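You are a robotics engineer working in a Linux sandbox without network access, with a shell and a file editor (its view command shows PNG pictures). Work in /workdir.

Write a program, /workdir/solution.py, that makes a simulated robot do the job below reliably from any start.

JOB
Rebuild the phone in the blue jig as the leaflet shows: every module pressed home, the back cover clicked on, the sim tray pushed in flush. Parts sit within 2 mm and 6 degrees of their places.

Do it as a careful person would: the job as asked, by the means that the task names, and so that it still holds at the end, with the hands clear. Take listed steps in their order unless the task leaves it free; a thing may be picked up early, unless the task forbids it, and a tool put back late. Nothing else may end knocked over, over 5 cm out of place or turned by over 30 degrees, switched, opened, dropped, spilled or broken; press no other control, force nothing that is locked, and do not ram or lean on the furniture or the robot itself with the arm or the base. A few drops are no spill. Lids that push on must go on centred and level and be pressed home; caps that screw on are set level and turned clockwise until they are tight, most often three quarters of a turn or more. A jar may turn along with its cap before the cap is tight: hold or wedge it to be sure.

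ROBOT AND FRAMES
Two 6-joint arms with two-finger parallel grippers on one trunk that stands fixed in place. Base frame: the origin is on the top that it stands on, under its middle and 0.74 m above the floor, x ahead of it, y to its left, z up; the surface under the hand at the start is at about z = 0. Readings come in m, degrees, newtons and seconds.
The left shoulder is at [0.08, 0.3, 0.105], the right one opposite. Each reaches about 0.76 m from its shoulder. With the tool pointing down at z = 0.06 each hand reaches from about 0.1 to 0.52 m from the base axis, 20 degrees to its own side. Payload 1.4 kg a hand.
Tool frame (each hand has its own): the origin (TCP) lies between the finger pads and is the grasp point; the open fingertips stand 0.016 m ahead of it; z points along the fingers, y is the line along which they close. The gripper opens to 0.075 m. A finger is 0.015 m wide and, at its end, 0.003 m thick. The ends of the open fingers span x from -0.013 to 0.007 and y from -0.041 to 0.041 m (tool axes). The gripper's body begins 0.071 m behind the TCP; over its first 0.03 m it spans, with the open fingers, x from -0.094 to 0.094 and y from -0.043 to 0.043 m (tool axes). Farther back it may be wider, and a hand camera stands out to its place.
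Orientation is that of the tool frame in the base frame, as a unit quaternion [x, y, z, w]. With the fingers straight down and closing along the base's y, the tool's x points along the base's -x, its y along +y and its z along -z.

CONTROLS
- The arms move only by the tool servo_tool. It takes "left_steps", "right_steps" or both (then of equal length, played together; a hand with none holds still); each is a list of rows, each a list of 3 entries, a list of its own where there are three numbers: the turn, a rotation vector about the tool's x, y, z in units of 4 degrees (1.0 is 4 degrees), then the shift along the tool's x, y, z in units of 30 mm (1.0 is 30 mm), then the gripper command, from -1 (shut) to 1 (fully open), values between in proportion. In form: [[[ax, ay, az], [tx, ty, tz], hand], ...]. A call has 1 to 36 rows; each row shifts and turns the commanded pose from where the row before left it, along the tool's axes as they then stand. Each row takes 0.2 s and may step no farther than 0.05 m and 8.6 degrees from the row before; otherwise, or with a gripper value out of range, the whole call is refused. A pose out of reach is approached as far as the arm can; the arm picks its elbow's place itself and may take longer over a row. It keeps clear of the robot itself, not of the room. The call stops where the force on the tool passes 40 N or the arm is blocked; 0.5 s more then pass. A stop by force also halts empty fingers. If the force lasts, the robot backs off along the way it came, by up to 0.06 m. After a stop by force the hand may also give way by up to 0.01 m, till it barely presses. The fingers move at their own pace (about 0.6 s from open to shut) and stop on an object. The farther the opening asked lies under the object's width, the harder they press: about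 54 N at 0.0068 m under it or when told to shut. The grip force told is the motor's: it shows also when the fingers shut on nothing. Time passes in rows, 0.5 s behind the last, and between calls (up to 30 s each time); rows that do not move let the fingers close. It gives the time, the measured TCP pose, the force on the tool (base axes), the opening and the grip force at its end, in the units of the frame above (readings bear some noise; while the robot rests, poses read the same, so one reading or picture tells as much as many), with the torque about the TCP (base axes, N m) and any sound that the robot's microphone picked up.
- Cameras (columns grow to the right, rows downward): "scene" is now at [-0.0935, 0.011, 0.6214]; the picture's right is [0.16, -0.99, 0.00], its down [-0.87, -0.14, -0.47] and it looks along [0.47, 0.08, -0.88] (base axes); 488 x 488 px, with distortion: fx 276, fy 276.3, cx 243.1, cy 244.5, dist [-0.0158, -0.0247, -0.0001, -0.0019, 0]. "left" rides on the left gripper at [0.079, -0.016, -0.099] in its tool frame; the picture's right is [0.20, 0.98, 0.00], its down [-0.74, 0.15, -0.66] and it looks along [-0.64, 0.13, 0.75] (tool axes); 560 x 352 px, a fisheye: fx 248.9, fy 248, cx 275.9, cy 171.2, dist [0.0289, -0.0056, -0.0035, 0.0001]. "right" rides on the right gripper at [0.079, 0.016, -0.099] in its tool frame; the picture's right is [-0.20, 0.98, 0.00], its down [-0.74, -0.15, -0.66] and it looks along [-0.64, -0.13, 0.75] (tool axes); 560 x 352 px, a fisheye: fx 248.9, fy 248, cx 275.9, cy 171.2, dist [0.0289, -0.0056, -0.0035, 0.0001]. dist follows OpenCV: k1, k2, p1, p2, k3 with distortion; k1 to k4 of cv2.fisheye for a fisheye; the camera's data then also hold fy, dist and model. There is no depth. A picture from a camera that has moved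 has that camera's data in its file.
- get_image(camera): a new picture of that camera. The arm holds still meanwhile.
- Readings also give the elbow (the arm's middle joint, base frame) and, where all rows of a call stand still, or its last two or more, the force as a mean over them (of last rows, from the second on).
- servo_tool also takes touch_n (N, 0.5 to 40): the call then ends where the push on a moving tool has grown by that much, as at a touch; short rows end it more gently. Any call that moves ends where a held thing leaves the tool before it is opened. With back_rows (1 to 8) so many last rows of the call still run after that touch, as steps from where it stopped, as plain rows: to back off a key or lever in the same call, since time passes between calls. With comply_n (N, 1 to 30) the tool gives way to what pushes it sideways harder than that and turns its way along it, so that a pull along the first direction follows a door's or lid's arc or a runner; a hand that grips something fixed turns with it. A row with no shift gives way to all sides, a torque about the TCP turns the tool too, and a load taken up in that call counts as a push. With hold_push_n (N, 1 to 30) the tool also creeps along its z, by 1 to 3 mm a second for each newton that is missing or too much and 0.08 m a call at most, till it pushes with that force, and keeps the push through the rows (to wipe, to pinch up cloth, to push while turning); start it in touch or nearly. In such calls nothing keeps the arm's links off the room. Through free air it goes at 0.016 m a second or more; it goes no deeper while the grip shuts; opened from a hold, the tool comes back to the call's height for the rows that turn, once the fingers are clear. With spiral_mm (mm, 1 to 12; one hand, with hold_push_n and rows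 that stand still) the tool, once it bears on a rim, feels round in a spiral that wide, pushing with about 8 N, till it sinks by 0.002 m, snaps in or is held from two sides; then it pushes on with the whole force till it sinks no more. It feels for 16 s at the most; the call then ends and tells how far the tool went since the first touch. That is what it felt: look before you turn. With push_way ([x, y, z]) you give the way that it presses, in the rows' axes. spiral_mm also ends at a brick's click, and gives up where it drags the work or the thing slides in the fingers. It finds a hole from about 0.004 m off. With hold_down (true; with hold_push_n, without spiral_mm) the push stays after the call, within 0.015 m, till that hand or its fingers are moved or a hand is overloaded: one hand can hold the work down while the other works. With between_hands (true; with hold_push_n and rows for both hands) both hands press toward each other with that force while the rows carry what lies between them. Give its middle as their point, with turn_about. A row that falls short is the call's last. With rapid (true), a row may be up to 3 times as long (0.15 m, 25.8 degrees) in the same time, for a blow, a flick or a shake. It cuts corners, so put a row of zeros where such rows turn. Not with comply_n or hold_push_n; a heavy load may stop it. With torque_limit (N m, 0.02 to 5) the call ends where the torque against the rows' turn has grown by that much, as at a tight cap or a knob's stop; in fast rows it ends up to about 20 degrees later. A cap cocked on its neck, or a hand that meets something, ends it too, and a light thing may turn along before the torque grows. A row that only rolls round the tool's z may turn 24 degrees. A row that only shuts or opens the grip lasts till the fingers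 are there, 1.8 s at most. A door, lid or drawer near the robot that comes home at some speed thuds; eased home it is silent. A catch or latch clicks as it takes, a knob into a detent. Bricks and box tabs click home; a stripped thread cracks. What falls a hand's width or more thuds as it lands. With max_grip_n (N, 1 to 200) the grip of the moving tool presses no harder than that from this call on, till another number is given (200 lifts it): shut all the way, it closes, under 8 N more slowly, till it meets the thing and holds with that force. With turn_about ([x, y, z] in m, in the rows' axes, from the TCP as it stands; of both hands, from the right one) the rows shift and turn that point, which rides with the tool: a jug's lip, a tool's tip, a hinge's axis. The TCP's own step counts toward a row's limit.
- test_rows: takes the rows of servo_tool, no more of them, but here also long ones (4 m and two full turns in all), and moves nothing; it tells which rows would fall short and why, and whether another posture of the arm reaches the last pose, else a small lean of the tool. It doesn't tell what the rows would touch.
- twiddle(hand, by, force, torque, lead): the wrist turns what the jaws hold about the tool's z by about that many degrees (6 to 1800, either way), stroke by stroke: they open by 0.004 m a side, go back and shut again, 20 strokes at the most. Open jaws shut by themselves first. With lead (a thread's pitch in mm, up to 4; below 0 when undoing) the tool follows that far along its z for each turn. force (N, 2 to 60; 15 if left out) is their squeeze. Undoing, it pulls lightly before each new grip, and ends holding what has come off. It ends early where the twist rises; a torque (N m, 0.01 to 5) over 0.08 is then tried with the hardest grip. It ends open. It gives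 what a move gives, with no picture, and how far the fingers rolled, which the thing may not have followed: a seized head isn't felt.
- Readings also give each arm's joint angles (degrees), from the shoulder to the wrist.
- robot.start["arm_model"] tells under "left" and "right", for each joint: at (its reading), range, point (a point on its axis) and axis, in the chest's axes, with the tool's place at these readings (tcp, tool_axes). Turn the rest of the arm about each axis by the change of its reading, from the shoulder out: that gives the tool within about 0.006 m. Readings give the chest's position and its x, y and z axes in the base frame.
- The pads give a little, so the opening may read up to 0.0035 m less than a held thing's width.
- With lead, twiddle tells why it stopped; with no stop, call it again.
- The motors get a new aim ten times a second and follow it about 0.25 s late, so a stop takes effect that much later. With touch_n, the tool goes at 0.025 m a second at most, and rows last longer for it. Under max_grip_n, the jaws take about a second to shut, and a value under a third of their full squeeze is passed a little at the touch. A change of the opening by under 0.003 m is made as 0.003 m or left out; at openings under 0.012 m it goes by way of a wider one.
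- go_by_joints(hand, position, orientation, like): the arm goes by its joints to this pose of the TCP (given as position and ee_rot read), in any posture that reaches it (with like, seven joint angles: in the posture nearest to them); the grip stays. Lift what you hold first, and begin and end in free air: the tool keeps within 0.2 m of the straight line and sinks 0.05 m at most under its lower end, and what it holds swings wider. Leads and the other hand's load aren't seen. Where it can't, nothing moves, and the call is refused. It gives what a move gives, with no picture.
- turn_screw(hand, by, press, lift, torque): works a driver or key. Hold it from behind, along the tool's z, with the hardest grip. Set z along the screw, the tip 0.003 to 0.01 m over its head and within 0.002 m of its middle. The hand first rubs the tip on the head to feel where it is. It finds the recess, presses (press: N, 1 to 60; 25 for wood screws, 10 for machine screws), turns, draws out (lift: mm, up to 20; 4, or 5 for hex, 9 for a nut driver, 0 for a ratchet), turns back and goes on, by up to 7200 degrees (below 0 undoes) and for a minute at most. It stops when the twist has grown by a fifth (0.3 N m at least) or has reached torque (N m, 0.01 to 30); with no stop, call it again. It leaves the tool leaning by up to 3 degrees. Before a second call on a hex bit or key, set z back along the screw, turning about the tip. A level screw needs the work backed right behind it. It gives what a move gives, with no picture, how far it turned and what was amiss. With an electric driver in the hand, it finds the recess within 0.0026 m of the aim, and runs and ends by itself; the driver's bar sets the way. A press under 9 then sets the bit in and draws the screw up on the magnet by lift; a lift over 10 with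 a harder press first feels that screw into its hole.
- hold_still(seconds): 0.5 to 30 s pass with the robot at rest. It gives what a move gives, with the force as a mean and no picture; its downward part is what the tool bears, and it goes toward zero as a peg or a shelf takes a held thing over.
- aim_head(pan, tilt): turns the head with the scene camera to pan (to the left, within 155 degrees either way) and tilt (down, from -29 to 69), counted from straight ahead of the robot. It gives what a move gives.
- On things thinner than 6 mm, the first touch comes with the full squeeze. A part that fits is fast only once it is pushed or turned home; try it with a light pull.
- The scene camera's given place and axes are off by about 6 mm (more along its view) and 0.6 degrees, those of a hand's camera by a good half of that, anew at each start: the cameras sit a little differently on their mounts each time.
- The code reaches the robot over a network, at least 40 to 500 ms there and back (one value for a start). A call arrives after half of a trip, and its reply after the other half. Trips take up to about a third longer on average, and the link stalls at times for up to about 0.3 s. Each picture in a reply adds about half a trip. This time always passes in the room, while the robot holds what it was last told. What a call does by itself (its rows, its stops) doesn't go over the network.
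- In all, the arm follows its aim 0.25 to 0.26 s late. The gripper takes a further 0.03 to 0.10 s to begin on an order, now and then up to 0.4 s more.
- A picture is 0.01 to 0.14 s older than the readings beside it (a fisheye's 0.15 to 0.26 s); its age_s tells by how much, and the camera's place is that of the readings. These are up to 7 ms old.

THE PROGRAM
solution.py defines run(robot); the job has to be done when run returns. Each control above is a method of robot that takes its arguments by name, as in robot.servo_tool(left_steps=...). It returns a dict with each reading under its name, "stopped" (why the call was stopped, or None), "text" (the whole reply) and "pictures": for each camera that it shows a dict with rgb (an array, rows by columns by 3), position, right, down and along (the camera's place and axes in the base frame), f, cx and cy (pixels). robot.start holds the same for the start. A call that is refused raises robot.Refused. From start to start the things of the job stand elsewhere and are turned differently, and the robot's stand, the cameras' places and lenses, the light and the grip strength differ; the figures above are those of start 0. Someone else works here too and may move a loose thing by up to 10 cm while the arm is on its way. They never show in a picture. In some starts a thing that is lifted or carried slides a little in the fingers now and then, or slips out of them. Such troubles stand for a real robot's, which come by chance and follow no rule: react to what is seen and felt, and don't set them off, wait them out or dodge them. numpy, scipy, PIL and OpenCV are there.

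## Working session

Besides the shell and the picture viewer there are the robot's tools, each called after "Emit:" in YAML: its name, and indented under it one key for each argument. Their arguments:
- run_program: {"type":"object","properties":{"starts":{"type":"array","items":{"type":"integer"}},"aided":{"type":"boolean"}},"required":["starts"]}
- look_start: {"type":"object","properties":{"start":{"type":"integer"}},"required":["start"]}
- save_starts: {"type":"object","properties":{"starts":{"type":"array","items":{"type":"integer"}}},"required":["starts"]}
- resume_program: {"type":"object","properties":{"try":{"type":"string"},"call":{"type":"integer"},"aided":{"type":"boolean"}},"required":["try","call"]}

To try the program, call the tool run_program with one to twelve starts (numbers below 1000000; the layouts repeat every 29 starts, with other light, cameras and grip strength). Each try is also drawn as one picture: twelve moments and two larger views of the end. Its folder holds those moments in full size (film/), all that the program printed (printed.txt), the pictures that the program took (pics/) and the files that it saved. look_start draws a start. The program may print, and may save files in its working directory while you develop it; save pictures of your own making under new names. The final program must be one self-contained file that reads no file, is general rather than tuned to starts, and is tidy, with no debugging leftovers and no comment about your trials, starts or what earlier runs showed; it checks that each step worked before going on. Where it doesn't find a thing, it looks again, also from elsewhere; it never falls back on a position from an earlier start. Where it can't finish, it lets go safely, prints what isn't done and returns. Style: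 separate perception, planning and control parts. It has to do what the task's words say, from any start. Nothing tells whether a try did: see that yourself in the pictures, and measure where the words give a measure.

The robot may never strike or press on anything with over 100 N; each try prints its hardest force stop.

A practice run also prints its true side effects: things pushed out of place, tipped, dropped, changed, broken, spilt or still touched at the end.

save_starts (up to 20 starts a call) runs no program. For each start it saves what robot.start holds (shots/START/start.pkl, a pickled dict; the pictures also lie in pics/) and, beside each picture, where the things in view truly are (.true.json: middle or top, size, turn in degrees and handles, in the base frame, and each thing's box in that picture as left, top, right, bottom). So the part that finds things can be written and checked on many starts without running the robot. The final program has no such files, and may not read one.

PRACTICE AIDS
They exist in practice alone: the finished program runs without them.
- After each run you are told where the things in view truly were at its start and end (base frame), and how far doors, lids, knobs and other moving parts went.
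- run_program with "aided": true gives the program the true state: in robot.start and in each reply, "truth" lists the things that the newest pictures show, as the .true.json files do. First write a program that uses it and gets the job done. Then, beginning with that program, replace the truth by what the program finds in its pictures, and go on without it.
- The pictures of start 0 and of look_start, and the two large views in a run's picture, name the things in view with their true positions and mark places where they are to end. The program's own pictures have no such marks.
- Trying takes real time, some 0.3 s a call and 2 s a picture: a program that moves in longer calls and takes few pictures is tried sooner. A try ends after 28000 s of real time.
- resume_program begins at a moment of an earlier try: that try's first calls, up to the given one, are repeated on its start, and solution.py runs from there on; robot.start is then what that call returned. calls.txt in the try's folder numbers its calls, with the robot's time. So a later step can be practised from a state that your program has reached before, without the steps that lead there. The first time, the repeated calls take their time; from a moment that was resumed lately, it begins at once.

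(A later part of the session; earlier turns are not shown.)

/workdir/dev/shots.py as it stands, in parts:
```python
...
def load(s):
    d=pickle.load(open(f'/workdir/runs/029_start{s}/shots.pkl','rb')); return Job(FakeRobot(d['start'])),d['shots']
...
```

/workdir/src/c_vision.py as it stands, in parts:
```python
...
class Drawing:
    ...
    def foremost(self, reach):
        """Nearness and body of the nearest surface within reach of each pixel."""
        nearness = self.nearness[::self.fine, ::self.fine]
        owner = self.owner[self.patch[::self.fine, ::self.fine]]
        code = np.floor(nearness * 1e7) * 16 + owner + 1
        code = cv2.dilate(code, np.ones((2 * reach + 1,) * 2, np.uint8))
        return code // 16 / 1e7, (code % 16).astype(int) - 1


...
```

```bash
cd /workdir && cat src/i_job.py; cat dev/t59.py
```

```text
# ----------------------------------------------------------------------------
# Control: the steps of the job.
# ----------------------------------------------------------------------------

ATTEMPTS = 6
GRIP_FORCE = 15.0
RUN_UP = 24.0
SNAPPING = np.outer((9, 15, 21, 27, 33), (0, 0, -1))
SEATING = np.outer((10, 20), (0, 0, -1))
RUBBING = np.array([(0, 0, -6), (0, -6, -6), (6, 0, -6), (-6, 0, -6), (0, 6, -6), (0, 0, -6)])


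class Job:
    def __init__(self, robot):
        start = robot.start
        self.robot = robot
        self.estimate = Estimate({side: Chain(start["arm_model"][side], start["chest position"]) for side in ("left", "right")})
        self.scene = Scene(robot, self.estimate)
        self.hands = {side: Hand(robot, side, self.estimate) for side in self.estimate.chains}
        self.busy = None
        self.grasp = self.taken_from = None
        self.tried = []
        self.mishaps = (Trouble, robot.Refused, ValueError, LookupError, cv2.error)

    # Getting about

    def seat(self, part):
        return self.estimate.place("jig") @ flat_pose(*part.seat)

    def take_turn(self, side=None):
        """Clear the other hand, or both, out of the way."""
        if self.busy not in (side, None):
            self.travel(self.hands[self.busy], PARKING[self.busy])
        self.busy = side
        return self.hands.get(side)

    def travel(self, hand, goal, opening=None):
        """Up, over and down to a goal."""
        if hand.tip[2, 3] < TRAVEL_HEIGHT - 12:
            hand.move(at_height(hand.tip, TRAVEL_HEIGHT), pace=10)
        route = [at_height(tip, TRAVEL_HEIGHT) for tip in (hand.tip, goal) if tip[2, 3] < TRAVEL_HEIGHT - 3]
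        hand.move(*route, goal, opening=opening)

    def align(self, hand, goal, look, tolerance, tries=4):
        """Move and look in turns until the hand is at a goal, which the looks may shift."""
        for _ in range(tries):
            hand.settle(goal(), np.multiply(tolerance, 0.8))
            look()
            if np.less(hand.miss(goal()), tolerance).all():
                return True
        return False

    def reachable(self, side, tips):
        """Whether a hand can come down to all of these poses, with some room to spare."""
        hand, route = self.take_turn(side), []
        for tip in tips:
            inward = hand.chain.points[0] - tip[:3, 3]
            above = at_height(tip, max(TRAVEL_HEIGHT, tip[2, 3]))
            route += [above, pose((*(6 * inward[:2] / np.linalg.norm(inward[:2])), -3)) @ tip, above]
        return hand.can_reach(*route)

    def first_reachable(self, tips):
        """The first of some poses in the jig's frame that a hand can come up to from the slot's side, and that hand."""
        for tip, side in product(tips, sorted(self.hands, key=lambda side: side != self.busy)):
            route = [self.estimate.place("jig") @ pose((-out, 0, 0)) @ tip for out in (RUN_UP, 0)]
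            if strain(self.scene, side, [route])[0] < np.inf and self.reachable(side, route[:1]):
                return self.hands[side], tip
        raise Trouble("no hand gets at the phone from the slot's side")

    # Looking

    def begin(self):
        """Lift the hands over whatever stands near them, and get to know them and the table."""
        for side, hand in self.hands.items():
            hand.move(pose((*(hand.tip - PARKING[side])[:2, 3], 0)) @ PARKING[side], PARKING[side], opening=WIDEST)
            first = self.robot.start["pictures"][side]["rgb"].astype(np.float32)
            if not (self.scene.calibrate(hand, first) or self.scene.calibrate(hand, hand.picture())):
                raise Trouble(f"the {side} camera does not show its fingers")
        self.survey()

    def survey(self):
        """With the hands away, find the large things on the table, if need be with the head turned."""
        self.take_turn()
        in_use = {"jig", *(where.holder for where in self.scene.parts.values())}
        picture = self.scene.overview()
        missing = self.scene.survey(picture, [name for name in (*FIXTURES, BACK_COVER.name) if name in in_use])
        for turn in (20, -20):
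            missing = missing and self.scene.survey(self.scene.overview(turn), missing)
        self.scene.chart(picture)
        never_seen = [name for name in FIXTURES if name not in self.scene.from_afar]
        if never_seen:
            raise Trouble(f"the {never_seen[0]} is nowhere to be seen")

    def look(self, hand, fixture, part=None, freedom=None):
        """Make sure of a fixture. Returns a part's pose on its holder, or None if it does not show there."""
        for _ in range(2):
            sighting = self.scene.look(hand, fixture, part, freedom)
            if sighting.fixture:
                return sighting.part
        raise Trouble(f"the {fixture} is not where it was")

    def watch_part(self, hand, part):
        """See that a part lies where it is thought to, and follow it if it has shifted."""
        where = self.scene.parts[part]
        seen = self.look(hand, where.holder, part, ASTRAY if where.astray else LYING)
        if seen is None:
            raise Trouble(f"the {part.name} is not where it was")
        self.scene.follow(part, seen, hand.camera[:3, 3])

    def watch_load(self, hand, part):
        """Look at the jig, and follow the held part if it has slid in the fingers."""
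        seen = self.look(hand, "jig", part, abs(np.kron(np.eye(2), self.scene.parts[part].pose[:3, :3].T)) @ HELD)
        if seen is not None:
            self.scene.follow_slide(part, seen, inverse(hand.mount)[:3, 3])

    def find(self, part, centre):
        """Search around a place for a part, from one side after another."""
        for side, tip in viewpoints(self.scene, centre):
            if self.reachable(side, [tip]):
                self.travel(self.hands[side], tip, WIDEST)
                place = self.scene.search(self.hands[side], part, centre)
                if place is not None:
                    return self.scene.note(part, place)
        raise Trouble(f"the {part.name} is nowhere to be seen")

    # Taking and setting down

    def choose(self, part, places):
        """The best grasp with which a hand can take a part at the first place and bring it to the others."""
        relief, failed = self.scene.relief(part), [grasp for other, grasp in self.tried if other is part]
        ways = sorted(grasps(self.scene, part, places), key=lambda way: way.cost + sum(map(way.likeness, failed)))
        for grasp in islice(filter(None, (with_room(way, places[0], relief) for way in ways)), 14):
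            if self.reachable(grasp.side, [place @ grasp.pose for place in places]):
                return grasp
        return None

    def pick(self, part, grasp):
        hand = self.take_turn(grasp.side)

        def goal():
            return self.scene.place_of(part) @ grasp.pose

        def look():
            self.watch_part(hand, part)

        self.travel(hand, at_height(goal(), TRAVEL_HEIGHT), grasp.opening)
        look()
        self.tried.append((part, grasp))
        hand.move(raised(goal(), part.size[2] - grasp.pose[2, 3] + 6))
        look()
        self.align(hand, goal, look, (0.9, 0.6))
        if grasp.spare < 1:
            hand.move(raised(goal(), -2), pace=2, free=False)
        self.grasp, self.taken_from = grasp, self.scene.place_of(part)
        if not hand.close_on(grasp.width, GRIP_FORCE):
            hand.grip(grasp.opening)
            raise Trouble(f"the fingers missed the {part.name}")
        self.tried.pop()
        off = twist_of(inverse(goal()) @ hand.tip) * (1, 0, grasp.spare >= 1, 0, 1, 0)
        log("held off", off)
        self.scene.parts[part] = Whereabouts(hand.side, inverse(grasp.pose @ pose(off[:3], off[3:])))
        hand.move(raised(hand.tip, 12), pace=6)

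    def set_down(self, part, place):
        """Lay the held part down at a place."""
        hand, held = self.hands[self.grasp.side], self.scene.parts[part].pose
        self.travel(hand, raised(place, 8) @ inverse(held))
        hand.move(raised(place, -2) @ inverse(held), pace=2, free=False)
        self.scene.note(part, at_height(hand.tip @ held, place[2, 3]))
        hand.grip(self.grasp.opening, ease=1)
        hand.move(raised(hand.tip, 20), pace=8)

    def fetch(self, part):
        """Take a part so that it can be put in, by way of a stopover if the wrist cannot turn that far."""
        for _ in range(3):
            here, seat = self.scene.place_of(part), self.seat(part)
            if part is SIM_TRAY:
                seat = seat @ pose((-part.size[0] - 10, 0, 0))
            grasp = self.choose(part, [here, seat])
            if grasp:
                return self.pick(part, grasp)
            for place in stopovers(self.scene, part, here, seat)[:8]:
                grasp = self.choose(part, [place, seat]) and self.choose(part, [here, place])
                if grasp:
                    self.pick(part, grasp)
                    self.set_down(part, place)
                    break
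            else:
                break
        raise Trouble(f"no hand can take the {part.name} where it lies")

    # Building in

    def lay_in(self, part):
        """Let the held part go just over its seat."""
        hand, where = self.take_turn(self.grasp.side), self.scene.parts[part]

        def goal(height):
            return raised(self.seat(part), height) @ inverse(where.pose)

        def look():
            self.watch_load(hand, part)

        def drop():
            return release_height(part, self.grasp, goal(0), self.scene.relief(part))

        self.travel(hand, at_height(goal(0), TRAVEL_HEIGHT - 5))
        look()
        hover = max(drop() + 1.5, RIM + 3.5 - part.seat[2])
        hand.move(goal(hover + 2))
        self.align(hand, lambda: goal(hover), look, (0.9, 1.6), 2)
        height = drop()
        log("drop", height, "hover", hover)
        if not any(self.align(hand, lambda: goal(height), look, tolerance) for tolerance in ((0.5, 1.25), (0.9, 1.5))):
            raise Trouble(f"the {part.name} does not come to rest over its seat")
        log("release", hand.tip[:3, 3] - goal(height)[:3, 3])
        hand.grip(self.grasp.width + LETTING_GO)
        self.scene.parts[part] = Whereabouts("jig", raised(flat_pose(*part.seat), PROUD * part.snaps))
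        hand.move(raised(hand.tip, 12), pace=6)
        seen = self.look(hand, "jig", part, LANDED)
        if seen is not None and not alike(part, seen, self.scene.parts[part].pose, 3, 15):
            raise Trouble(f"the {part.name} has landed beside its seat")

    def press(self, part, grasp):
        """Press a part home with the shut fingers. Rubbing it to and fro takes it off a pocket's edge.
        It is home when it snaps; without a snap, when it is felt and seen to lie in its seat."""
        hand, seated = self.take_turn(grasp.side), flat_pose(*part.seat)
        self.scene.parts[part] = Whereabouts("jig", seated)
        tip = pressing_pose(seated @ grasp.pose, part.seat, self.scene.solids_of("jig"))

        def goal(height):
            return raised(self.estimate.place("jig") @ tip, height)

        if hand.miss(goal(0))[0] > 15:
            self.travel(hand, goal(15))
        hand.move(goal(8), opening=0)
        if hand.opening > 2:
            hand.grip(0)
        self.align(hand, lambda: goal(4.5), lambda: self.look(hand, "jig"), (0.9, 1.5))
        hand.move(goal(-2), pace=3, free=False)
        log("touch", (hand.tip - goal(0))[:3, 3])
        for attempt in range(3):
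            if attempt or not part.snaps:
                hand.push(RUBBING @ self.estimate.place("jig")[:3, :3].T)
            snapped = hand.push(SNAPPING if part.snaps else SEATING, until="snap")
            height = hand.tip[2, 3] - goal(0)[2, 3]
            log("after", (hand.tip - goal(0))[:3, 3], snapped)
            if snapped or height < (-2 if part.snaps else 1.1):
                break
        hand.move(raised(hand.tip, 15), pace=8)
        if not snapped:
            hand.grip(grasp.opening)
            seen = self.look(hand, "jig", part, LANDED)
            in_place = not part.snaps if seen is None else alike(part, seen, seated, 2, 8)
            if not (in_place and -2 < height < 1.4):
                raise Trouble(f"the {part.name} does not go home")

    def insert(self, part):
        """Put the held tray's inner end into its slot. It is aimed high, since a blocked end slides down."""
        hand, where = self.take_turn(self.grasp.side), self.scene.parts[part]

        def goal(out, height):
            return self.seat(part) @ pose((-part.size[0] - out, 0, height)) @ inverse(where.pose)

        def look():
            self.watch_load(hand, part)

        def depth():
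            return (inverse(self.seat(part)) @ hand.tip @ where.pose)[0, 3] + part.size[0]

        def enters(height):
            self.align(hand, lambda: goal(5, height), look, (0.5, 0.6))
            for out in range(2, -21, -3):
                hand.move(goal(out, height if out > -5 else 0.4), pace=2, free=False)
                log("insert", out, (hand.tip - goal(out, 0))[:3, 3])
                if depth() > 14.5 or depth() + out < -4.2:
                    break
            return depth() > 8 and hand.miss(goal(0, 0))[1] < 2.2

        self.travel(hand, goal(14, 2))
        look()
        if not any(enters(height) for height in (1, 1.8, 1.4, 2.5, 0.3, 1.8)):
            hand.move(goal(14, 2), pace=6)
            raise Trouble(f"the {part.name} does not go into its slot")
        self.scene.parts[part] = Whereabouts("jig", flat_pose(*part.seat) @ pose((depth() - part.size[0], 0, 0)))
        hand.grip(self.grasp.width + LETTING_GO)
        hand.move(pose(-24 * self.seat(part)[:3, 0]) @ hand.tip, pace=6)
        if self.look(hand, "jig", part, SLIDING) is None:
            raise Trouble(f"the {part.name} has not stayed in its slot")

    def is_flush(self, part):
        """Look from above whether the tray still sticks out."""
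        hand, tip = self.first_reachable(overlooking_poses(flat_pose(*part.seat)))
        self.travel(hand, self.estimate.place("jig") @ tip, WIDEST)
        self.look(hand, "jig")
        return not self.scene.sticks_out(hand, part)

    def push_flush(self, part):
        """Push the tray in with the shut fingers until it is seen to be flush. They rise a little
        as they push, since pressing the tray down would lever the phone out of the jig."""
        for height, force in ((0, 10), (2, 16), (3.5, 16), (3, 24)):
            hand, tip = self.first_reachable(pushing_poses(flat_pose(*part.seat)))

            def goal(out):
                return self.estimate.place("jig") @ pose((-out, 0, height - out / 15)) @ tip

            if np.less(hand.miss(goal(RUN_UP)), (30, 15)).all():
                hand.move(goal(RUN_UP), opening=0)
            else:
                self.travel(hand, goal(RUN_UP), 0)
            self.align(hand, lambda: goal(RUN_UP - 3), lambda: self.look(hand, "jig"), (1, 1))
            for out in (15, 9, 3, -2):
                hand.move(goal(out), pace=2, free=False)
            hand.push(np.outer((force / 2, force), self.seat(part)[:3, 0]))
            log("pushed", (hand.tip - goal(0))[:3, 3])
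            hand.move(goal(15), pace=6)
            if self.is_flush(part):
                return
        raise Trouble(f"the {part.name} does not go in flush")

    def build_in(self, part):
        """Do whatever is left to do for a part, from where it is now."""
        def on_its_seat():
            where, shift = self.scene.parts[part], np.array([20, 2.5]) if part is SIM_TRAY else 2.5
            return where.holder == "jig" and (abs(where.pose[:2, 3] - part.seat[:2]) < shift).all() and \
                abs(wrap(yaw_of(where.pose), part.symmetry)) < 8 and where.pose[2, 3] > part.seat[2] - 3

        if self.scene.parts[part].holder not in self.hands and not on_its_seat():
            self.fetch(part)
        if self.scene.parts[part].holder in self.hands:
            (self.insert if part is SIM_TRAY else self.lay_in)(part)
        if part is SIM_TRAY:
            self.push_flush(part)
        else:
            self.press(part, self.grasp)

    def recover(self, part):
        """After a mishap, find out anew where the part and everything else is."""
        hand = self.hands.get(self.scene.parts[part].holder)
        if hand and not hand.close_on(self.grasp.width, GRIP_FORCE):
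            self.scene.note(part, flat_pose(*hand.tip[:2, 3]), ())
            hand.grip(self.grasp.width + LETTING_GO)
            hand = None
        self.survey()
        where = self.scene.parts[part]
        if hand is None and (part is not SIM_TRAY or where.holder != "jig" or where.astray):
            self.find(part, self.scene.place_of(part)[:3, 3])

    def fit_in(self, part):
        for attempt in range(ATTEMPTS):
            try:
                if attempt:
                    self.recover(part)
                return self.build_in(part)
            except self.mishaps as trouble:
                print(f"Trouble with the {part.name}: {trouble}")
                log("TROUBLE", part.name, trouble)
        raise Trouble(f"the {part.name} is still not in after {ATTEMPTS} attempts")

    def mend(self, parts):
        """Press the parts that snap in once more, if one has been heard to pop out."""
        if any("pop" in hand.sounds for hand in self.hands.values()):
            for hand in self.hands.values():
                hand.sounds.clear()
            for part in parts:
                if part.snaps:
                    self.press(part, grasps(self.scene, part, [self.seat(part)])[0])

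    def retire(self):
        """Put back what is still in a hand, and take the hands away."""
        for _ in range(3):
            try:
                for part, where in list(self.scene.parts.items()):
                    if where.holder in self.hands:
                        self.set_down(part, self.taken_from)
                return self.take_turn()
            except self.mishaps as trouble:
                print(f"Trouble in taking the hands away: {trouble}")


def run(robot):
    job, done = Job(robot), []
    try:
        job.begin()
        for part in LEAFLET_ORDER:
            job.fit_in(part)
            done.append(part)
            job.mend(done)
    except job.mishaps as trouble:
        print(f"Stopped, because {trouble}.")
        print("Not built in:", ", ".join(part.name for part in LEAFLET_ORDER[len(done):]))
    job.retire()
from t58 import *
def truth_est(job,x):
    if x['truth'] is None: return None
    f=x['frame'] or FR.get(id(job)); FR[id(job)]=f
    return carry(job.estimate.place('jig'),x['truth'][0]-[*f[0][:2],0])
FR={}
res={}
for s in map(int,sys.argv[1:]):
    job,shots=load(s); J[s]=job,shots; FR[id(job)]=next(x['frame'] for x in shots if x['frame'])
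    for i in range(len(shots)):
        job,x,hand,part,im,known=prepare(s,i); t=time.time(); tr=truth_est(job,x); S=job.scene
        if tr is None: continue
        cam=hand.camera; B=Backdrop(hand.lens,im,known); relief=S.relief(part); out=[]
        area=square(x['centre'],130) if x['kind']=='far' else square(tr,15+part.size.max()/2)
        G=[(sc,pl,k) for k,sp in enumerate(B.spots(cam,part,area,5)) for sc,pl in B.guesses(cam,part,sp)]
        G.sort(key=lambda g:-g[0]); t1=time.time()
        for sc,pl,k in G[:8]:
            if sc<=0: break
            b=Body(part.solids,inverse(cam)@pl,TUMBLED); S._measure(hand,im,known+[b],b)
            if b.covariance is None: continue
            sup=B.support(known,b); pl2=cam@b.pose; pl3=come_to_rest(part,pl2,cam[:3,3],relief)
            w=window_of(hand.lens,[b],5)
            out.append(dict(sc=sc,k=k,match=b.match,ev=b.evidence,odds=sup[0],px=sup[1],ring=sup[2],pose=b.pose,place=pl3,first=pl,tilt=tilt_of(pl2),rest=tilt_of(pl3),err=(pl3@part.centre)[:3,3]-tr))
        res[s,i]=dict(part=part.name,kind=x['kind'],tilt=x['truth'][2],out=out,t=(t1-t,time.time()-t1))
    pickle.dump(res,open('res%s.pkl'%sys.argv[1],'wb'))
```

```bash
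cd /workdir/dev && cat t58.py t57.py shots.py | head -120; cat > t60.py <<'E'
import pickle,numpy as np,sys
R={}
for f in ('res44.pkl','res46.pkl'): R.update(pickle.load(open(f,'rb')))
np.set_printoptions(precision=1,suppress=True)
print(len(R))
for k,r in R.items():
    good=[o for o in r['out'] if np.linalg.norm(o['err'][:2])<6]
    bad=[o for o in r['out'] if np.linalg.norm(o['err'][:2])>=6]
    f=lambda o:'sc%4.0f m%.2f e%.2f o%.2f r%.2f t%3.0f/%3.0f'%(o['sc'],o['match'],o['ev'],o['odds'],o['ring'],o['tilt'],o['rest'])
    key=lambda o:o['match']+o['ev']+0.3*o['odds']
    g=max(good,key=key) if good else None; b=max(bad,key=key) if bad else None
    print(k,r['part'][:12].ljust(12),r['kind'][:1],'%3.0f'%r['tilt'],'|',f(g) if g else '-'*38,'|',f(b) if b else '')
E
python t60.py | head -150
```

```text
from shots import *
K=pickle.load(open('known.pkl','rb')); J={}
def prepare(s,i):
    if s not in J: J[s]=load(s)
    job,shots=J[s]; x=shots[i]; hand,part,im=setup(job,x); S=job.scene; S.parts[part]=Whereabouts(part.name,np.eye(4)); job.estimate.state=K[s,i][1].copy()
    known=[Body(S.solids_of(n,part),p) for n,p in zip(S.standing(part),K[s,i][0])]+[Body(finger_solids(hand.opening,0.3)+PALM,hand.mount,mask=True)]
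    return job,x,hand,part,im,known
if __name__=='__main__':
    out=[]
    for a in sys.argv[1:]:
        s,i=map(int,a.split(':')); job,x,hand,part,im,known=prepare(s,i); t=time.time()
        B=Backdrop(hand.lens,im,known); t1=time.time(); sal=B.salience(part.solids); sp=B.spots(hand.camera,part,square(x['centre'],130),5); t2=time.time()
        v=np.dstack([sal.clip(0)*90,sal.clip(0)*90,(-sal).clip(0)*30]).clip(0,255).astype(np.uint8); u=x['image'].copy()
        for k,p in enumerate(sp): cv2.circle(u,tuple(p.astype(int).tolist()),14-2*k,(255,0,0) if k==0 else (255,255,0))
        if x['truth']: cv2.drawMarker(v,tuple(hand.lens.project(carry(inverse(hand.camera),x['truth'][0])).astype(int).tolist()),(255,0,0),0,10)
        out+=[cv2.putText(np.ascontiguousarray(u[::-1,::-1][60:,30:-30]),a+' '+x['part'],(3,14),0,0.5,(255,255,0)),np.ascontiguousarray(v[::-1,::-1][60:,30:-30])]
        print(a,round(t1-t,1),round(t2-t1,1))
    mont(out,4,'/workdir/pics/a.png',0.8)
from shots import *
def known_bodies(job,hand,part,im):
    S=job.scene; bodies={}
    for name in S.standing(part):
        place=job.estimate.place(name); px=hand.lens.project(carry(inverse(hand.camera)@place,S.solids_of(name,part)[0].cage)).round().astype(int)
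        ok=(px>=0).all(1)&(px<(hand.lens.width,hand.lens.height)).all(1); ok[ok]=hand.lens.usable[px[ok,1],px[ok,0]]
        if ok.mean()>0.25:
            b=S._orient(hand,im,name,part,False)
            if b[0].match>S.GOOD_MATCH: bodies[name]=b[0]
    return [bodies.get(n) or Body(S.solids_of(n,part),inverse(hand.camera)@job.estimate.place(n)) for n in S.standing(part)]+[Body(finger_solids(hand.opening,0.3)+PALM,hand.mount,mask=True)]
if __name__=='__main__':
    import pickle; out={}
    for s in (44,45,46,47):
        job,shots=load(s)
        for i,x in enumerate(shots):
            hand,part,im=setup(job,x); job.scene.parts[part]=Whereabouts(part.name,np.eye(4))
            out[s,i]=([(b.pose) for b in known_bodies(job,hand,part,im)],job.estimate.state.copy())
    pickle.dump(out,open('known.pkl','wb'))
from core import *
import pickle
class FakeRobot:
    Refused=RuntimeError
    def __init__(s,start): s.start=start
PN={p.name:p for p in LEAFLET_ORDER}
def load(s):
    d=pickle.load(open(f'/workdir/runs/029_start{s}/shots.pkl','rb')); return Job(FakeRobot(d['start'])),d['shots']
def setup(job,x):
    d=x['state']; job.estimate.state=d['state'].copy(); job.estimate.covariance=d['cov'].copy()
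    for k,h in d['hands'].items(): vars(job.hands[k]).update(h)
    job.scene.parts.update({p:Whereabouts(**d['parts'][p.name]) for p in LEAFLET_ORDER})
    job.scene.from_afar=dict(d['afar']); hand=job.hands[x['side']]; im=x['image'].astype(np.float32); hand.picture=lambda: im
    return hand,PN[x['part']],im
190
(44, 0) port board   f   0 | -------------------------------------- | sc  38 m0.83 e0.79 o0.48 r0.07 t  1/  0
(44, 1) port board   f   0 | sc  43 m0.83 e0.89 o0.36 r0.08 t  2/  0 | 
(44, 2) port board   n   0 | -------------------------------------- | 
(44, 3) port board   n   0 | -------------------------------------- | 
(44, 4) main board   f 165 | sc 112 m0.93 e0.82 o0.53 r0.00 t164/164 | sc   0 m0.00 e0.00 o0.00 rnan t180/180
(44, 5) main board   f 165 | -------------------------------------- | sc 150 m0.94 e-0.23 o0.68 r0.30 t  5/  0
(44, 6) main board   n 165 | sc1693 m0.94 e0.92 o1.08 r0.00 t165/165 | 
(44, 7) main board   n 165 | -------------------------------------- | 
(44, 8) radio shield f   0 | -------------------------------------- | sc 156 m0.42 e-0.31 o0.76 r0.65 t 88/ 90
(44, 9) radio shield f   0 | sc 337 m0.85 e0.43 o1.58 r0.00 t  3/  0 | sc  38 m0.20 e-0.13 o0.27 r0.17 t 93/ 90
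(44, 10) radio shield n   0 | sc 337 m0.80 e0.61 o1.43 r0.02 t  7/  0 | sc 147 m0.59 e0.03 o0.47 r0.41 t 83/ 90
(44, 11) radio shield n   0 | sc 377 m0.89 e0.49 o1.62 r0.01 t  2/  0 | 
(44, 12) shield plate f 180 | sc1255 m0.94 e0.76 o2.24 r0.00 t179/180 | sc 173 m0.97 e0.15 o1.52 r0.00 t168/180
(44, 13) shield plate f 180 | sc 243 m0.98 e0.29 o2.43 r0.00 t175/180 | sc1092 m0.86 e0.15 o2.19 r0.50 t 35/  0
(44, 14) shield plate n 180 | sc1076 m0.85 e0.77 o1.96 r0.00 t176/180 | 
(44, 15) shield plate n 180 | sc 337 m0.85 e0.78 o0.65 r0.00 t  4/  0 | 
(44, 16) earpiece     f   0 | sc 339 m0.97 e0.93 o1.70 r0.00 t  1/  0 | sc 614 m0.62 e0.60 o2.69 r1.33 t160/180
(44, 17) earpiece     f   0 | -------------------------------------- | sc 198 m0.97 e0.41 o2.19 r0.00 t162/180
(44, 18) earpiece     n   0 | sc 122 m0.97 e0.91 o0.60 r0.00 t  2/  0 | 
(44, 19) earpiece     n   0 | -------------------------------------- | 
(44, 20) small camera f  15 | -------------------------------------- | sc  83 m0.71 e0.42 o0.24 r0.52 t 91/ 90
(44, 21) small camera f  15 | -------------------------------------- | sc 501 m0.68 e0.46 o2.34 r1.07 t163/180
(44, 22) small camera n  15 | sc  24 m0.92 e0.64 o0.30 r0.00 t  7/  0 | 
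(44, 23) small camera n  15 | -------------------------------------- | 
(44, 24) large camera f 147 | sc  27 m0.76 e0.41 o0.05 r0.02 t163/180 | sc  16 m0.62 e0.48 o0.03 r0.09 t162/180
(44, 25) large camera f 147 | -------------------------------------- | sc 613 m0.48 e0.44 o2.53 r0.91 t164/180
(44, 26) large camera n 147 | -------------------------------------- | 
(44, 27) large camera n 147 | -------------------------------------- | 
(44, 28) vibration mo f   0 | sc  30 m0.60 e0.01 o0.28 r0.00 t 86/ 90 | sc  92 m0.61 e0.06 o0.74 r0.68 t 97/ 90
(44, 29) vibration mo f   0 | sc  23 m0.91 e0.59 o0.18 r0.00 t  2/  0 | sc  34 m0.82 e0.29 o0.42 r0.18 t 93/ 93
(44, 30) vibration mo n   0 | sc   5 m0.91 e0.73 o0.04 r0.00 t  5/  0 | 
(44, 31) vibration mo n   0 | -------------------------------------- | 
(44, 32) loudspeaker  f   0 | sc 372 m0.96 e0.74 o1.33 r0.00 t  4/  0 | sc 138 m0.67 e0.46 o-0.02 r0.12 t 18/  0
(44, 33) loudspeaker  f   0 | sc 214 m0.92 e0.92 o0.73 r0.00 t  5/  0 | sc 626 m0.35 e0.06 o1.59 r1.13 t 13/  0
(44, 34) loudspeaker  n   0 | -------------------------------------- | sc 246 m0.98 e0.96 o0.77 r0.00 t  2/  0
(44, 35) loudspeaker  n   0 | -------------------------------------- | sc 393 m0.98 e0.95 o1.09 r0.00 t  2/  0
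(44, 36) battery      f   3 | -------------------------------------- | 
(44, 37) battery      f   3 | -------------------------------------- | 
(44, 38) battery      n   3 | -------------------------------------- | 
(44, 39) battery      n   3 | -------------------------------------- | 
(44, 40) link strip   f   2 | sc   8 m0.00 e0.58 o0.54 r0.02 t  6/  6 | sc  69 m0.00 e0.55 o0.26 r0.09 t175/175
(44, 41) link strip   f   2 | -------------------------------------- | sc  74 m0.00 e0.09 o0.18 r0.17 t 13/ 13
(44, 42) link strip   n   2 | -------------------------------------- | sc   5 m0.00 e0.05 o-1.09 r0.58 t 90/ 90
(44, 43) link strip   n   2 | -------------------------------------- | sc  11 m0.00 e0.12 o-0.48 r0.47 t 84/ 84
(44, 44) back cover   f  11 | -------------------------------------- | sc  46 m0.00 e-0.10 o-0.17 r0.23 t  2/  2
(44, 45) back cover   f  11 | sc5246 m0.00 e0.55 o0.97 r0.35 t  6/  6 | 
(44, 46) back cover   n  11 | -------------------------------------- | sc3522 m0.00 e0.01 o0.74 r0.74 t  3/  3
(44, 47) back cover   n  11 | -------------------------------------- | sc1756 m0.00 e-0.23 o-0.14 r0.65 t179/180
(44, 48) sim tray     f  19 | -------------------------------------- | sc 745 m0.00 e0.20 o1.49 r0.16 t180/180
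(44, 49) sim tray     f  19 | sc 778 m0.00 e0.58 o1.81 r1.07 t  0/  0 | sc 781 m0.00 e0.63 o1.81 r0.79 t  0/  0
(44, 50) sim tray     n  19 | -------------------------------------- | sc 742 m0.00 e0.39 o1.58 r1.24 t  0/  0
(44, 51) sim tray     n  19 | -------------------------------------- | sc 356 m0.00 e-0.30 o0.83 r0.63 t180/180
(45, 0) port board   f   0 | sc 121 m0.91 e0.81 o0.55 r0.00 t  6/  0 | 
(45, 1) port board   f   0 | sc  90 m0.90 e0.75 o0.27 r0.00 t  2/  0 | sc   0 m0.00 e0.00 o0.00 rnan t180/180
(45, 2) port board   n   0 | sc 388 m0.93 e0.86 o0.97 r0.00 t  2/  0 | 
(45, 3) port board   n   0 | sc 293 m0.88 e0.75 o0.93 r0.00 t  3/  0 | 
(45, 4) main board   f  21 | -------------------------------------- | 
(45, 5) main board   f  21 | sc 202 m0.67 e0.75 o0.28 r0.01 t 19/ 19 | 
(45, 6) main board   n  21 | -------------------------------------- | sc 461 m0.74 e0.65 o0.31 r0.06 t 20/ 20
(45, 7) main board   n  21 | -------------------------------------- | 
(45, 8) radio shield f  90 | sc  83 m0.76 e0.76 o0.81 r0.00 t 90/ 90 | sc 117 m0.36 e-0.29 o0.56 r0.41 t 93/ 90
(45, 9) radio shield f  90 | sc  25 m0.91 e0.83 o0.21 r0.00 t 86/ 90 | sc   0 m0.52 e-0.06 o0.00 rnan t 89/ 90
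(45, 10) radio shield n  90 | -------------------------------------- | 
(45, 11) radio shield n  90 | sc  37 m0.82 e0.74 o0.50 r0.00 t 90/ 90 | 
(45, 12) shield plate f   0 | sc1280 m0.97 e0.43 o2.15 r0.03 t  5/  0 | sc 343 m0.86 e0.08 o0.69 r0.00 t162/180
(45, 13) shield plate f   0 | sc 798 m0.98 e0.47 o1.40 r0.04 t  1/  0 | sc 225 m0.59 e0.08 o1.12 r0.06 t171/171
(45, 14) shield plate n   0 | sc 687 m0.93 e0.51 o1.21 r0.01 t  1/  0 | 
(45, 15) shield plate n   0 | sc1035 m0.95 e0.48 o1.87 r0.02 t  1/  0 | 
(45, 16) earpiece     f  28 | sc  73 m0.89 e0.51 o0.34 r0.02 t  4/  4 | sc 317 m0.60 e0.53 o2.40 r1.13 t 78/ 90
(45, 17) earpiece     f  28 | sc 264 m0.97 e0.84 o1.39 r0.01 t 11/ 11 | sc 553 m0.58 e0.46 o2.18 r1.11 t170/180
(45, 18) earpiece     n  28 | sc 198 m0.93 e0.81 o1.10 r0.02 t 13/ 13 | 
(45, 19) earpiece     n  28 | sc  85 m0.95 e0.73 o0.46 r0.01 t 28/ 28 | 
(45, 20) small camera f   0 | -------------------------------------- | sc 133 m0.67 e0.26 o1.06 r0.22 t 90/ 90
(45, 21) small camera f   0 | -------------------------------------- | sc  41 m0.96 e0.73 o0.26 r0.00 t  3/  0
(45, 22) small camera n   0 | -------------------------------------- | 
(45, 23) small camera n   0 | -------------------------------------- | 
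(45, 24) large camera f 168 | sc 243 m0.93 e0.55 o1.29 r0.03 t178/180 | sc 395 m0.61 e0.52 o1.95 r1.03 t171/180
(45, 25) large camera f 168 | -------------------------------------- | sc 376 m0.63 e0.45 o2.09 r0.96 t172/180
(45, 26) large camera n 168 | sc 163 m0.93 e0.71 o0.81 r0.10 t168/180 | 
(45, 27) large camera n 168 | -------------------------------------- | 
(45, 28) vibration mo f   0 | sc  50 m0.91 e0.38 o0.35 r0.02 t 10/  0 | sc  25 m0.87 e0.22 o0.17 r0.27 t 89/ 89
(45, 29) vibration mo f   0 | sc  38 m0.91 e0.42 o0.31 r0.08 t  5/  0 | sc  44 m0.79 e0.02 o0.38 r0.09 t 83/ 83
(45, 30) vibration mo n   0 | sc  91 m0.88 e0.55 o0.77 r0.01 t  8/  0 | 
(45, 31) vibration mo n   0 | sc  65 m0.89 e0.49 o0.52 r0.03 t  6/  0 | 
(45, 32) loudspeaker  f   0 | -------------------------------------- | sc  22 m0.50 e0.20 o-0.00 r0.07 t164/164
(45, 33) loudspeaker  f   0 | -------------------------------------- | sc 311 m0.45 e0.16 o0.67 r1.16 t171/180
(45, 34) loudspeaker  n   0 | sc 105 m0.94 e0.81 o0.17 r0.17 t  4/  0 | sc  61 m0.46 e-0.13 o0.05 r0.16 t 87/ 87
(45, 35) loudspeaker  n   0 | sc  19 m0.53 e0.06 o0.18 r0.04 t165/180 | sc  42 m0.41 e-0.08 o0.28 r0.09 t 88/ 88
(45, 36) battery      f  15 | sc 160 m0.85 e0.62 o0.46 r0.08 t 16/  0 | sc 444 m0.88 e0.55 o1.02 r0.14 t161/161
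(45, 37) battery      f  15 | -------------------------------------- | 
(45, 38) battery      n  15 | -------------------------------------- | 
(45, 39) battery      n  15 | -------------------------------------- | sc 717 m0.31 e0.05 o0.36 r0.53 t  5/  5
(45, 40) link strip   f  90 | -------------------------------------- | sc 127 m0.00 e0.02 o0.56 r0.60 t 90/ 90
(45, 41) link strip   f  90 | sc  55 m0.00 e0.67 o0.26 r0.10 t 84/ 84 | sc   1 m0.00 e0.32 o-0.23 r0.16 t179/180
(45, 42) link strip   n  90 | -------------------------------------- | 
(45, 43) link strip   n  90 | -------------------------------------- | sc   0 m0.00 e0.00 o0.00 rnan t 90/ 90
(46, 0) port board   f   4 | sc 117 m0.90 e0.57 o0.61 r0.06 t  7/  7 | sc  52 m0.49 e0.25 o0.52 r0.71 t 96/ 96
(46, 1) port board   n   4 | -------------------------------------- | 
(46, 2) port board   n   4 | sc  25 m0.91 e0.84 o0.84 r0.00 t  6/  6 | sc   5 m0.47 e0.37 o0.92 r0.70 t 76/ 76
(46, 3) main board   f  10 | -------------------------------------- | 
(46, 4) main board   f  10 | sc 810 m0.79 e0.61 o0.73 r0.01 t 12/ 12 | sc 100 m0.28 e0.04 o0.03 r1.38 t  7/  0
(46, 5) main board   n  10 | sc 702 m0.77 e0.54 o0.73 r0.01 t 10/ 10 | 
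(46, 6) main board   n  10 | sc 415 m0.77 e0.53 o0.74 r0.01 t 10/ 10 | 
(46, 7) radio shield f  15 | sc 357 m0.90 e0.37 o1.71 r0.00 t  9/  9 | 
(46, 8) radio shield f  15 | sc 411 m0.88 e0.42 o1.77 r0.07 t  8/  8 | sc   1 m0.29 e0.00 o0.07 r0.04 t 91/ 90
(46, 9) radio shield n  15 | sc 395 m0.87 e0.53 o1.76 r0.07 t 13/ 13 | 
(46, 10) radio shield n  15 | sc 290 m0.81 e0.49 o1.41 r0.00 t 10/ 10 | 
(46, 11) shield plate f 180 | -------------------------------------- | sc1195 m0.91 e0.68 o2.00 r0.00 t179/180
(46, 12) shield plate f 180 | -------------------------------------- | sc 541 m0.91 e0.39 o1.86 r0.00 t177/180
(46, 13) shield plate n 180 | -------------------------------------- | sc 495 m0.65 e0.59 o0.82 r0.00 t176/180
(46, 14) earpiece     f  90 | -------------------------------------- | sc   7 m0.95 e0.76 o0.05 r0.00 t 90/ 90
(46, 15) earpiece     f  90 | -------------------------------------- | sc 570 m0.61 e0.32 o2.03 r0.76 t174/180
(46, 16) earpiece     n  90 | -------------------------------------- | 
(46, 17) earpiece     n  90 | -------------------------------------- | 
(46, 18) small camera f 163 | sc 140 m0.87 e0.59 o0.79 r0.05 t170/180 | 
(46, 19) small camera f 163 | -------------------------------------- | sc  47 m0.83 e0.18 o0.45 r0.17 t177/177
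(46, 20) small camera n 163 | sc 244 m0.95 e0.69 o1.67 r0.02 t163/163 | 
(46, 21) small camera n 163 | -------------------------------------- | 
(46, 22) large camera f  90 | sc 142 m0.97 e0.66 o1.21 r0.00 t 88/ 90 | sc 342 m0.61 e0.42 o1.60 r0.35 t166/166
(46, 23) large camera f  90 | -------------------------------------- | sc 274 m0.92 e-0.05 o1.74 r0.65 t 89/ 90
(46, 24) large camera n  90 | -------------------------------------- | 
(46, 25) large camera n  90 | -------------------------------------- | 
(46, 26) vibration mo f  90 | sc  53 m0.82 e0.27 o0.65 r0.10 t 95/ 90 | sc  17 m0.88 e0.01 o0.32 r0.30 t 72/ 72
(46, 27) vibration mo f  90 | sc  30 m0.69 e0.37 o0.17 r0.06 t159/180 | sc  11 m0.73 e-0.03 o0.02 r0.13 t 97/ 97
(46, 28) vibration mo n  90 | sc  29 m0.92 e0.48 o0.22 r0.02 t 92/ 90 | 
(46, 29) vibration mo n  90 | sc  47 m0.80 e0.20 o0.41 r0.01 t 84/ 90 | 
(46, 30) loudspeaker  f   0 | sc 393 m0.96 e0.83 o1.12 r0.00 t  3/  0 | sc  64 m0.18 e0.22 o0.03 r0.96 t152/180
(46, 31) loudspeaker  f   0 | sc 252 m0.96 e0.91 o0.73 r0.00 t  2/  0 | 
(46, 32) loudspeaker  n   0 | sc 491 m0.96 e0.87 o1.35 r0.00 t  2/  0 | 
(46, 33) loudspeaker  n   0 | sc 480 m0.97 e0.91 o1.39 r0.00 t  1/  0 | 
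(46, 34) battery      f   3 | -------------------------------------- | 
(46, 35) battery      f   3 | -------------------------------------- | 
(46, 36) battery      n   3 | -------------------------------------- | sc1861 m0.72 e-0.19 o0.89 r0.18 t172/172
(46, 37) battery      n   3 | -------------------------------------- | 
(46, 38) back cover   f   5 | -------------------------------------- | 
(46, 39) back cover   f   5 | sc2361 m0.75 e0.66 o0.44 r0.41 t  8/  0 | sc1937 m0.88 e0.34 o-0.04 r0.35 t171/171
(46, 40) back cover   n   5 | -------------------------------------- | 
(46, 41) back cover   n   5 | -------------------------------------- | sc  65 m0.26 e-0.02 o-0.32 r0.49 t  7/  0
(46, 42) sim tray     f   7 | sc 885 m0.00 e0.75 o1.80 r0.06 t  7/  0 | sc 759 m0.00 e0.08 o2.24 r0.17 t179/179
(46, 43) sim tray     f   7 | -------------------------------------- | sc 937 m0.00 e0.51 o1.90 r0.08 t  4/  0
(46, 44) sim tray     n   7 | sc  44 m0.00 e-0.09 o-0.21 r1.07 t  5/  0 | sc 741 m0.00 e0.49 o1.58 r0.80 t  4/  0
(46, 45) sim tray     n   7 | sc 255 m0.00 e0.72 o0.54 r0.06 t  8/  0 | 
(47, 0) port board   f  19 | sc  96 m0.68 e0.50 o0.77 r0.48 t 75/ 75 | sc  23 m0.20 e-0.14 o0.08 r0.57 t 93/ 93
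(47, 1) port board   f  19 | -------------------------------------- | sc  50 m0.48 e0.31 o0.46 r0.49 t 71/ 71
(47, 2) port board   n  19 | sc   2 m0.41 e0.17 o0.42 r0.38 t 52/ 52 | 
(47, 3) port board   n  19 | sc 155 m0.92 e0.77 o0.80 r0.26 t 13/ 13 | sc 153 m0.38 e0.22 o0.81 r0.76 t 71/ 71
(47, 4) main board   f   0 | -------------------------------------- | 
(47, 5) main board   f   0 | sc 167 m0.78 e0.71 o0.33 r0.00 t  2/  0 | sc  53 m0.87 e-0.29 o-0.01 r0.21 t 16/  0
(47, 6) main board   n   0 | sc  38 m0.74 e0.69 o0.41 r0.00 t  1/  0 | 
```

```bash
cd /workdir/dev && cat > t60.py <<'E'
import pickle,numpy as np,sys
R={}
for f in ('res44.pkl','res46.pkl'): R.update(pickle.load(open(f,'rb')))
np.set_printoptions(precision=0,suppress=True)
f=lambda o:'sc%4.0f m%.2f e%.2f o%.2f r%.2f px%4.0f t%3.0f/%3.0f'%(o['sc'],o['match'],o['ev'],o['odds'],o['ring'],o['px'],o['tilt'],o['rest'])
for k,r in R.items():
    for o in r['out']:
        if np.linalg.norm(o['err'][:2])>=6 and o['match']>0.7 and o['ev']>0.25 and o['ring']<0.3:
            print(k,r['part'][:12].ljust(12),r['kind'][:1],'%3.0f'%r['tilt'],f(o),o['err'])
print(np.mean([r['t'] for r in R.values()],0)*10)
E
python t60.py; cat exp16.py | head -80
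```

```text
(44, 0) port board   f   0 sc  38 m0.83 e0.79 o0.48 r0.07 px1022 t  1/  0 [11. -2. -1.]
(44, 17) earpiece     f   0 sc 198 m0.97 e0.41 o2.19 r0.00 px  76 t162/180 [-111.  -75.   -6.]
(44, 17) earpiece     f   0 sc 186 m0.97 e0.39 o1.95 r0.00 px  81 t 93/ 90 [-112.  -73.   -5.]
(44, 29) vibration mo f   0 sc  34 m0.82 e0.29 o0.42 r0.18 px 142 t 93/ 93 [-17. -71.  -3.]
(44, 34) loudspeaker  n   0 sc 246 m0.98 e0.96 o0.77 r0.00 px 724 t  2/  0 [10. -5.  0.]
(44, 35) loudspeaker  n   0 sc 393 m0.98 e0.95 o1.09 r0.00 px 752 t  2/  0 [ 9. -5.  0.]
(45, 6) main board   n  21 sc 461 m0.74 e0.65 o0.31 r0.06 px4108 t 20/ 20 [14. -2.  4.]
(45, 21) small camera f   0 sc  41 m0.96 e0.73 o0.26 r0.00 px 216 t  3/  0 [18.  3.  0.]
(45, 36) battery      f  15 sc 444 m0.88 e0.55 o1.02 r0.14 px 388 t161/161 [ 22. -16. -34.]
(45, 36) battery      f  15 sc 428 m0.88 e0.49 o0.99 r0.16 px 346 t 17/ 17 [ 27. -17. -34.]
(46, 11) shield plate f 180 sc1195 m0.91 e0.68 o2.00 r0.00 px 753 t179/180 [11. -6. -0.]
(46, 11) shield plate f 180 sc1183 m0.84 e0.67 o1.99 r0.00 px 751 t  5/  5 [12. -6.  1.]
(46, 12) shield plate f 180 sc 541 m0.91 e0.39 o1.86 r0.00 px 298 t177/180 [11. -6. -0.]
(46, 12) shield plate f 180 sc 536 m0.89 e0.38 o1.83 r0.00 px 292 t  2/  2 [11. -7. -0.]
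(46, 14) earpiece     f  90 sc   7 m0.95 e0.76 o0.05 r0.00 px 130 t 90/ 90 [13. -8. -1.]
(47, 7) main board   n   0 sc 736 m0.85 e0.87 o0.66 r0.00 px3179 t  1/  0 [-21.  -5.   0.]
(47, 18) earpiece     n 180 sc 290 m0.98 e0.86 o1.43 r0.00 px 352 t179/180 [-17.  -4.   0.]
(47, 18) earpiece     n 180 sc 139 m0.98 e0.49 o0.67 r0.00 px 349 t  1/  0 [-17.  -4.   0.]
(47, 20) small camera f  90 sc  57 m0.86 e0.52 o0.15 r0.02 px  77 t178/180 [-158.   70.   -2.]
(47, 25) large camera f   0 sc 215 m0.96 e0.87 o1.29 r0.00 px 212 t  8/  0 [-20.   1.   0.]
(47, 36) link strip   f  17 sc 338 m0.82 e0.28 o0.38 r0.13 px 490 t170/180 [-10.   9. -10.]
(47, 37) link strip   f  17 sc 299 m0.74 e0.60 o1.07 r0.27 px 699 t160/180 [  5.  -5. -10.]
(47, 38) link strip   n  17 sc 123 m0.77 e0.38 o0.35 r0.15 px1155 t169/180 [  7.  -2. -10.]
(47, 39) link strip   n  17 sc 465 m0.77 e0.34 o0.99 r0.10 px1048 t 12/  0 [  8. -10. -10.]
[17. 20.]
def main(robot):
    # every part is dropped, often turned over, and then pictured from far and near
    job = Job(robot); instrument(job, robot, False); job.begin(); rng = np.random.default_rng(int(abs(robot.start['left_position'][2]) * 1e5) + 2)
    shots = []
    def shoot(hand, part, centre, kind):
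        state = state_of(job, robot); image = hand.picture()
        shots.append(dict(state=state, image=image.astype(np.uint8), side=hand.side, part=part.name, centre=centre, kind=kind, truth=true_of(robot, part.name), frame=true_of(robot, 'phone frame'), n=robot.pics))
        pickle.dump(dict(start=robot.start, shots=shots), open('shots.pkl', 'wb'))
    for part in LEAFLET_ORDER:
        try:
            job.fetch(part); hand = job.hands[job.grasp.side]
            hand.move(at_height(hand.tip, TRAVEL_HEIGHT), pace=10)
            seat = job.seat(part)[:3, 3]; share = rng.choice([rng.random(), 1.0], p=(0.65, 0.35))
            goal = hand.tip; goal[:2, 3] += share * (seat[:2] + rng.normal(0, 14, 2) - goal[:2, 3])
            options = [raised(goal, 30) @ pose(turn=(0, a, 0)) for a in rng.permutation([-75, 75])] if rng.random() < 0.55 and part is not BACK_COVER else []
            options = [t for t in options if strain(job.estimate, hand.side, [[t]])[0] < np.inf and hand.can_reach(raised(goal, 30), t)]
            if options: hand.move(raised(hand.tip, 30), raised(goal, 30), options[0])
            else: hand.move(goal)
            hand.grip(job.grasp.width + 8)
            centre = hand.tip[:3, 3] * (1, 1, 0) + np.r_[rng.normal(0, 25, 2), 0]
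            if options: hand.move(raised(goal, 30))
            job.scene.note(part, flat_pose(*centre[:2])); t = None
            for side, tip in [v for v in viewpoints(job.estimate, centre) if v[0] == hand.side][:4]:
                if sum(s['part'] == part.name for s in shots) < 2 and job.reachable(side, [tip]):
                    job.travel(hand, tip, WIDEST); shoot(hand, part, centre, 'far'); t = shots[-1]['truth'] or t
            log('DROP', part.name, bool(options), t)
            if t is not None:
                n = 0
                for yaw in rng.permutation(8) * 45:
                    tip = flat_pose(*t[0][:2], 0, yaw) @ hand_pose((12, 0, TRAVEL_HEIGHT - 4), 0)
                    if n < 2 and strain(job.estimate, hand.side, [[tip]])[0] < 9 and job.reachable(hand.side, [tip]):
                        job.travel(hand, tip, WIDEST); shoot(hand, part, t[0], 'near'); n += 1
            job.scene.parts[part] = Whereabouts(part.name, np.eye(4)); job.estimate.put(part.name, flat_pose(900, 900))
        except (Trouble, robot.Refused) as t: log('TROUBLE', t)
    job.take_turn()
```

```bash
cd /workdir && sed -i 's/code = np.floor(nearness \* 1e7) \* 16 + owner + 1/code = np.floor(nearness * 1e7) * 32 + owner + 1/; s/return code \/\/ 16 \/ 1e7, (code % 16).astype(int) - 1/return code \/\/ 32 \/ 1e7, (code % 32).astype(int) - 1/' src/c_vision.py && grep -n "32" src/c_vision.py; cat dev/core.py; cd dev && OMP_NUM_THREADS=1 python t58.py 44:36 44:38 46:34 46:36 45:37 45:38
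```

```text
22:        self.fine_rays = np.ascontiguousarray(np.moveaxis(self.rays(fine), -1, 0), np.float32)
98:        self.nearness = np.zeros(rays.shape[1:], np.float32)
99:        self.patch = np.zeros(rays.shape[1:], np.int32)
116:                entries = np.tensordot(slopes[front].astype(np.float32), local, 1)
117:                exits = np.tensordot(slopes[~front].astype(np.float32), local, 1)
134:        return cv2.resize(fine_map.astype(np.float32), self.shape[::-1], interpolation=cv2.INTER_AREA)
137:        return self.coarse((self.colours if colours is None else colours).astype(np.float32)[self.patch])
157:        code = np.floor(nearness * 1e7) * 32 + owner + 1
159:        return code // 32 / 1e7, (code % 32).astype(int) - 1
189:    mixed = (0.6 * grey + 1.6 * (logarithm - grey)).astype(np.float32)
262:        seams = (cv2.morphologyEx(drawing.patch.astype(np.float32), cv2.MORPH_GRADIENT, np.ones((3, 3), np.uint8)) > 0)
284:        weight = self.valid[..., None].astype(np.float32)
import sys,os,glob,time
sys.path.insert(0,'/workdir/dev')
from view import *
import numpy as np
np.set_printoptions(suppress=True,linewidth=200,precision=2)
for f in sorted(glob.glob('/workdir/src/*.py')): exec(compile(open(f).read(),f,'exec'))
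def campose(pic):
    T=np.eye(4); R=np.c_[pic['right'],pic['down'],pic['along']]
    T[:3,:3]=Rotation.from_matrix(R).as_matrix(); T[:3,3]=np.array(pic['position'])*1000
    return T
def ortho(lens,img,T,xr,yr,z,k=8):
    # T: cam<-body ; picture with +X up and +Y left
    X,Y=np.meshgrid(np.arange(xr[1],xr[0],-1/k),np.arange(yr[1],yr[0],-1/k),indexing='ij')
    uv=lens.project(carry(T,np.stack([X,Y,np.full_like(X,z)],-1))).astype(np.float32)
    return cv2.remap(img,uv[...,0],uv[...,1],cv2.INTER_CUBIC)
def grid(im,xr,yr,k,step=10,alpha=0.35):
    im=np.ascontiguousarray(np.clip(im,0,255).astype(np.uint8)); o=im.copy()
    for x in range(int(np.ceil(xr[0]/step))*step,int(xr[1])+1,step):
        r=int(round((xr[1]-x)*k)); cv2.line(o,(0,r),(im.shape[1],r),(255,255,0),1); cv2.putText(im,str(x),(2,r-2),0,0.45,(255,0,0),1)
    for y in range(int(np.ceil(yr[0]/step))*step,int(yr[1])+1,step):
        c=int(round((yr[1]-y)*k)); cv2.line(o,(c,0),(c,im.shape[0]),(255,255,0),1); cv2.putText(im,str(y),(c+2,im.shape[0]-4),0,0.45,(255,0,0),1)
    return cv2.addWeighted(im,1-alpha,o,alpha,0)
LOGS=[]
def log(*a): LOGS.append(a)
44:36 0.2 0.3
44:38 0.2 0.3
46:34 0.2 0.3
46:36 0.3 0.3
45:37 0.3 0.3
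45:38 0.4 0.3
```

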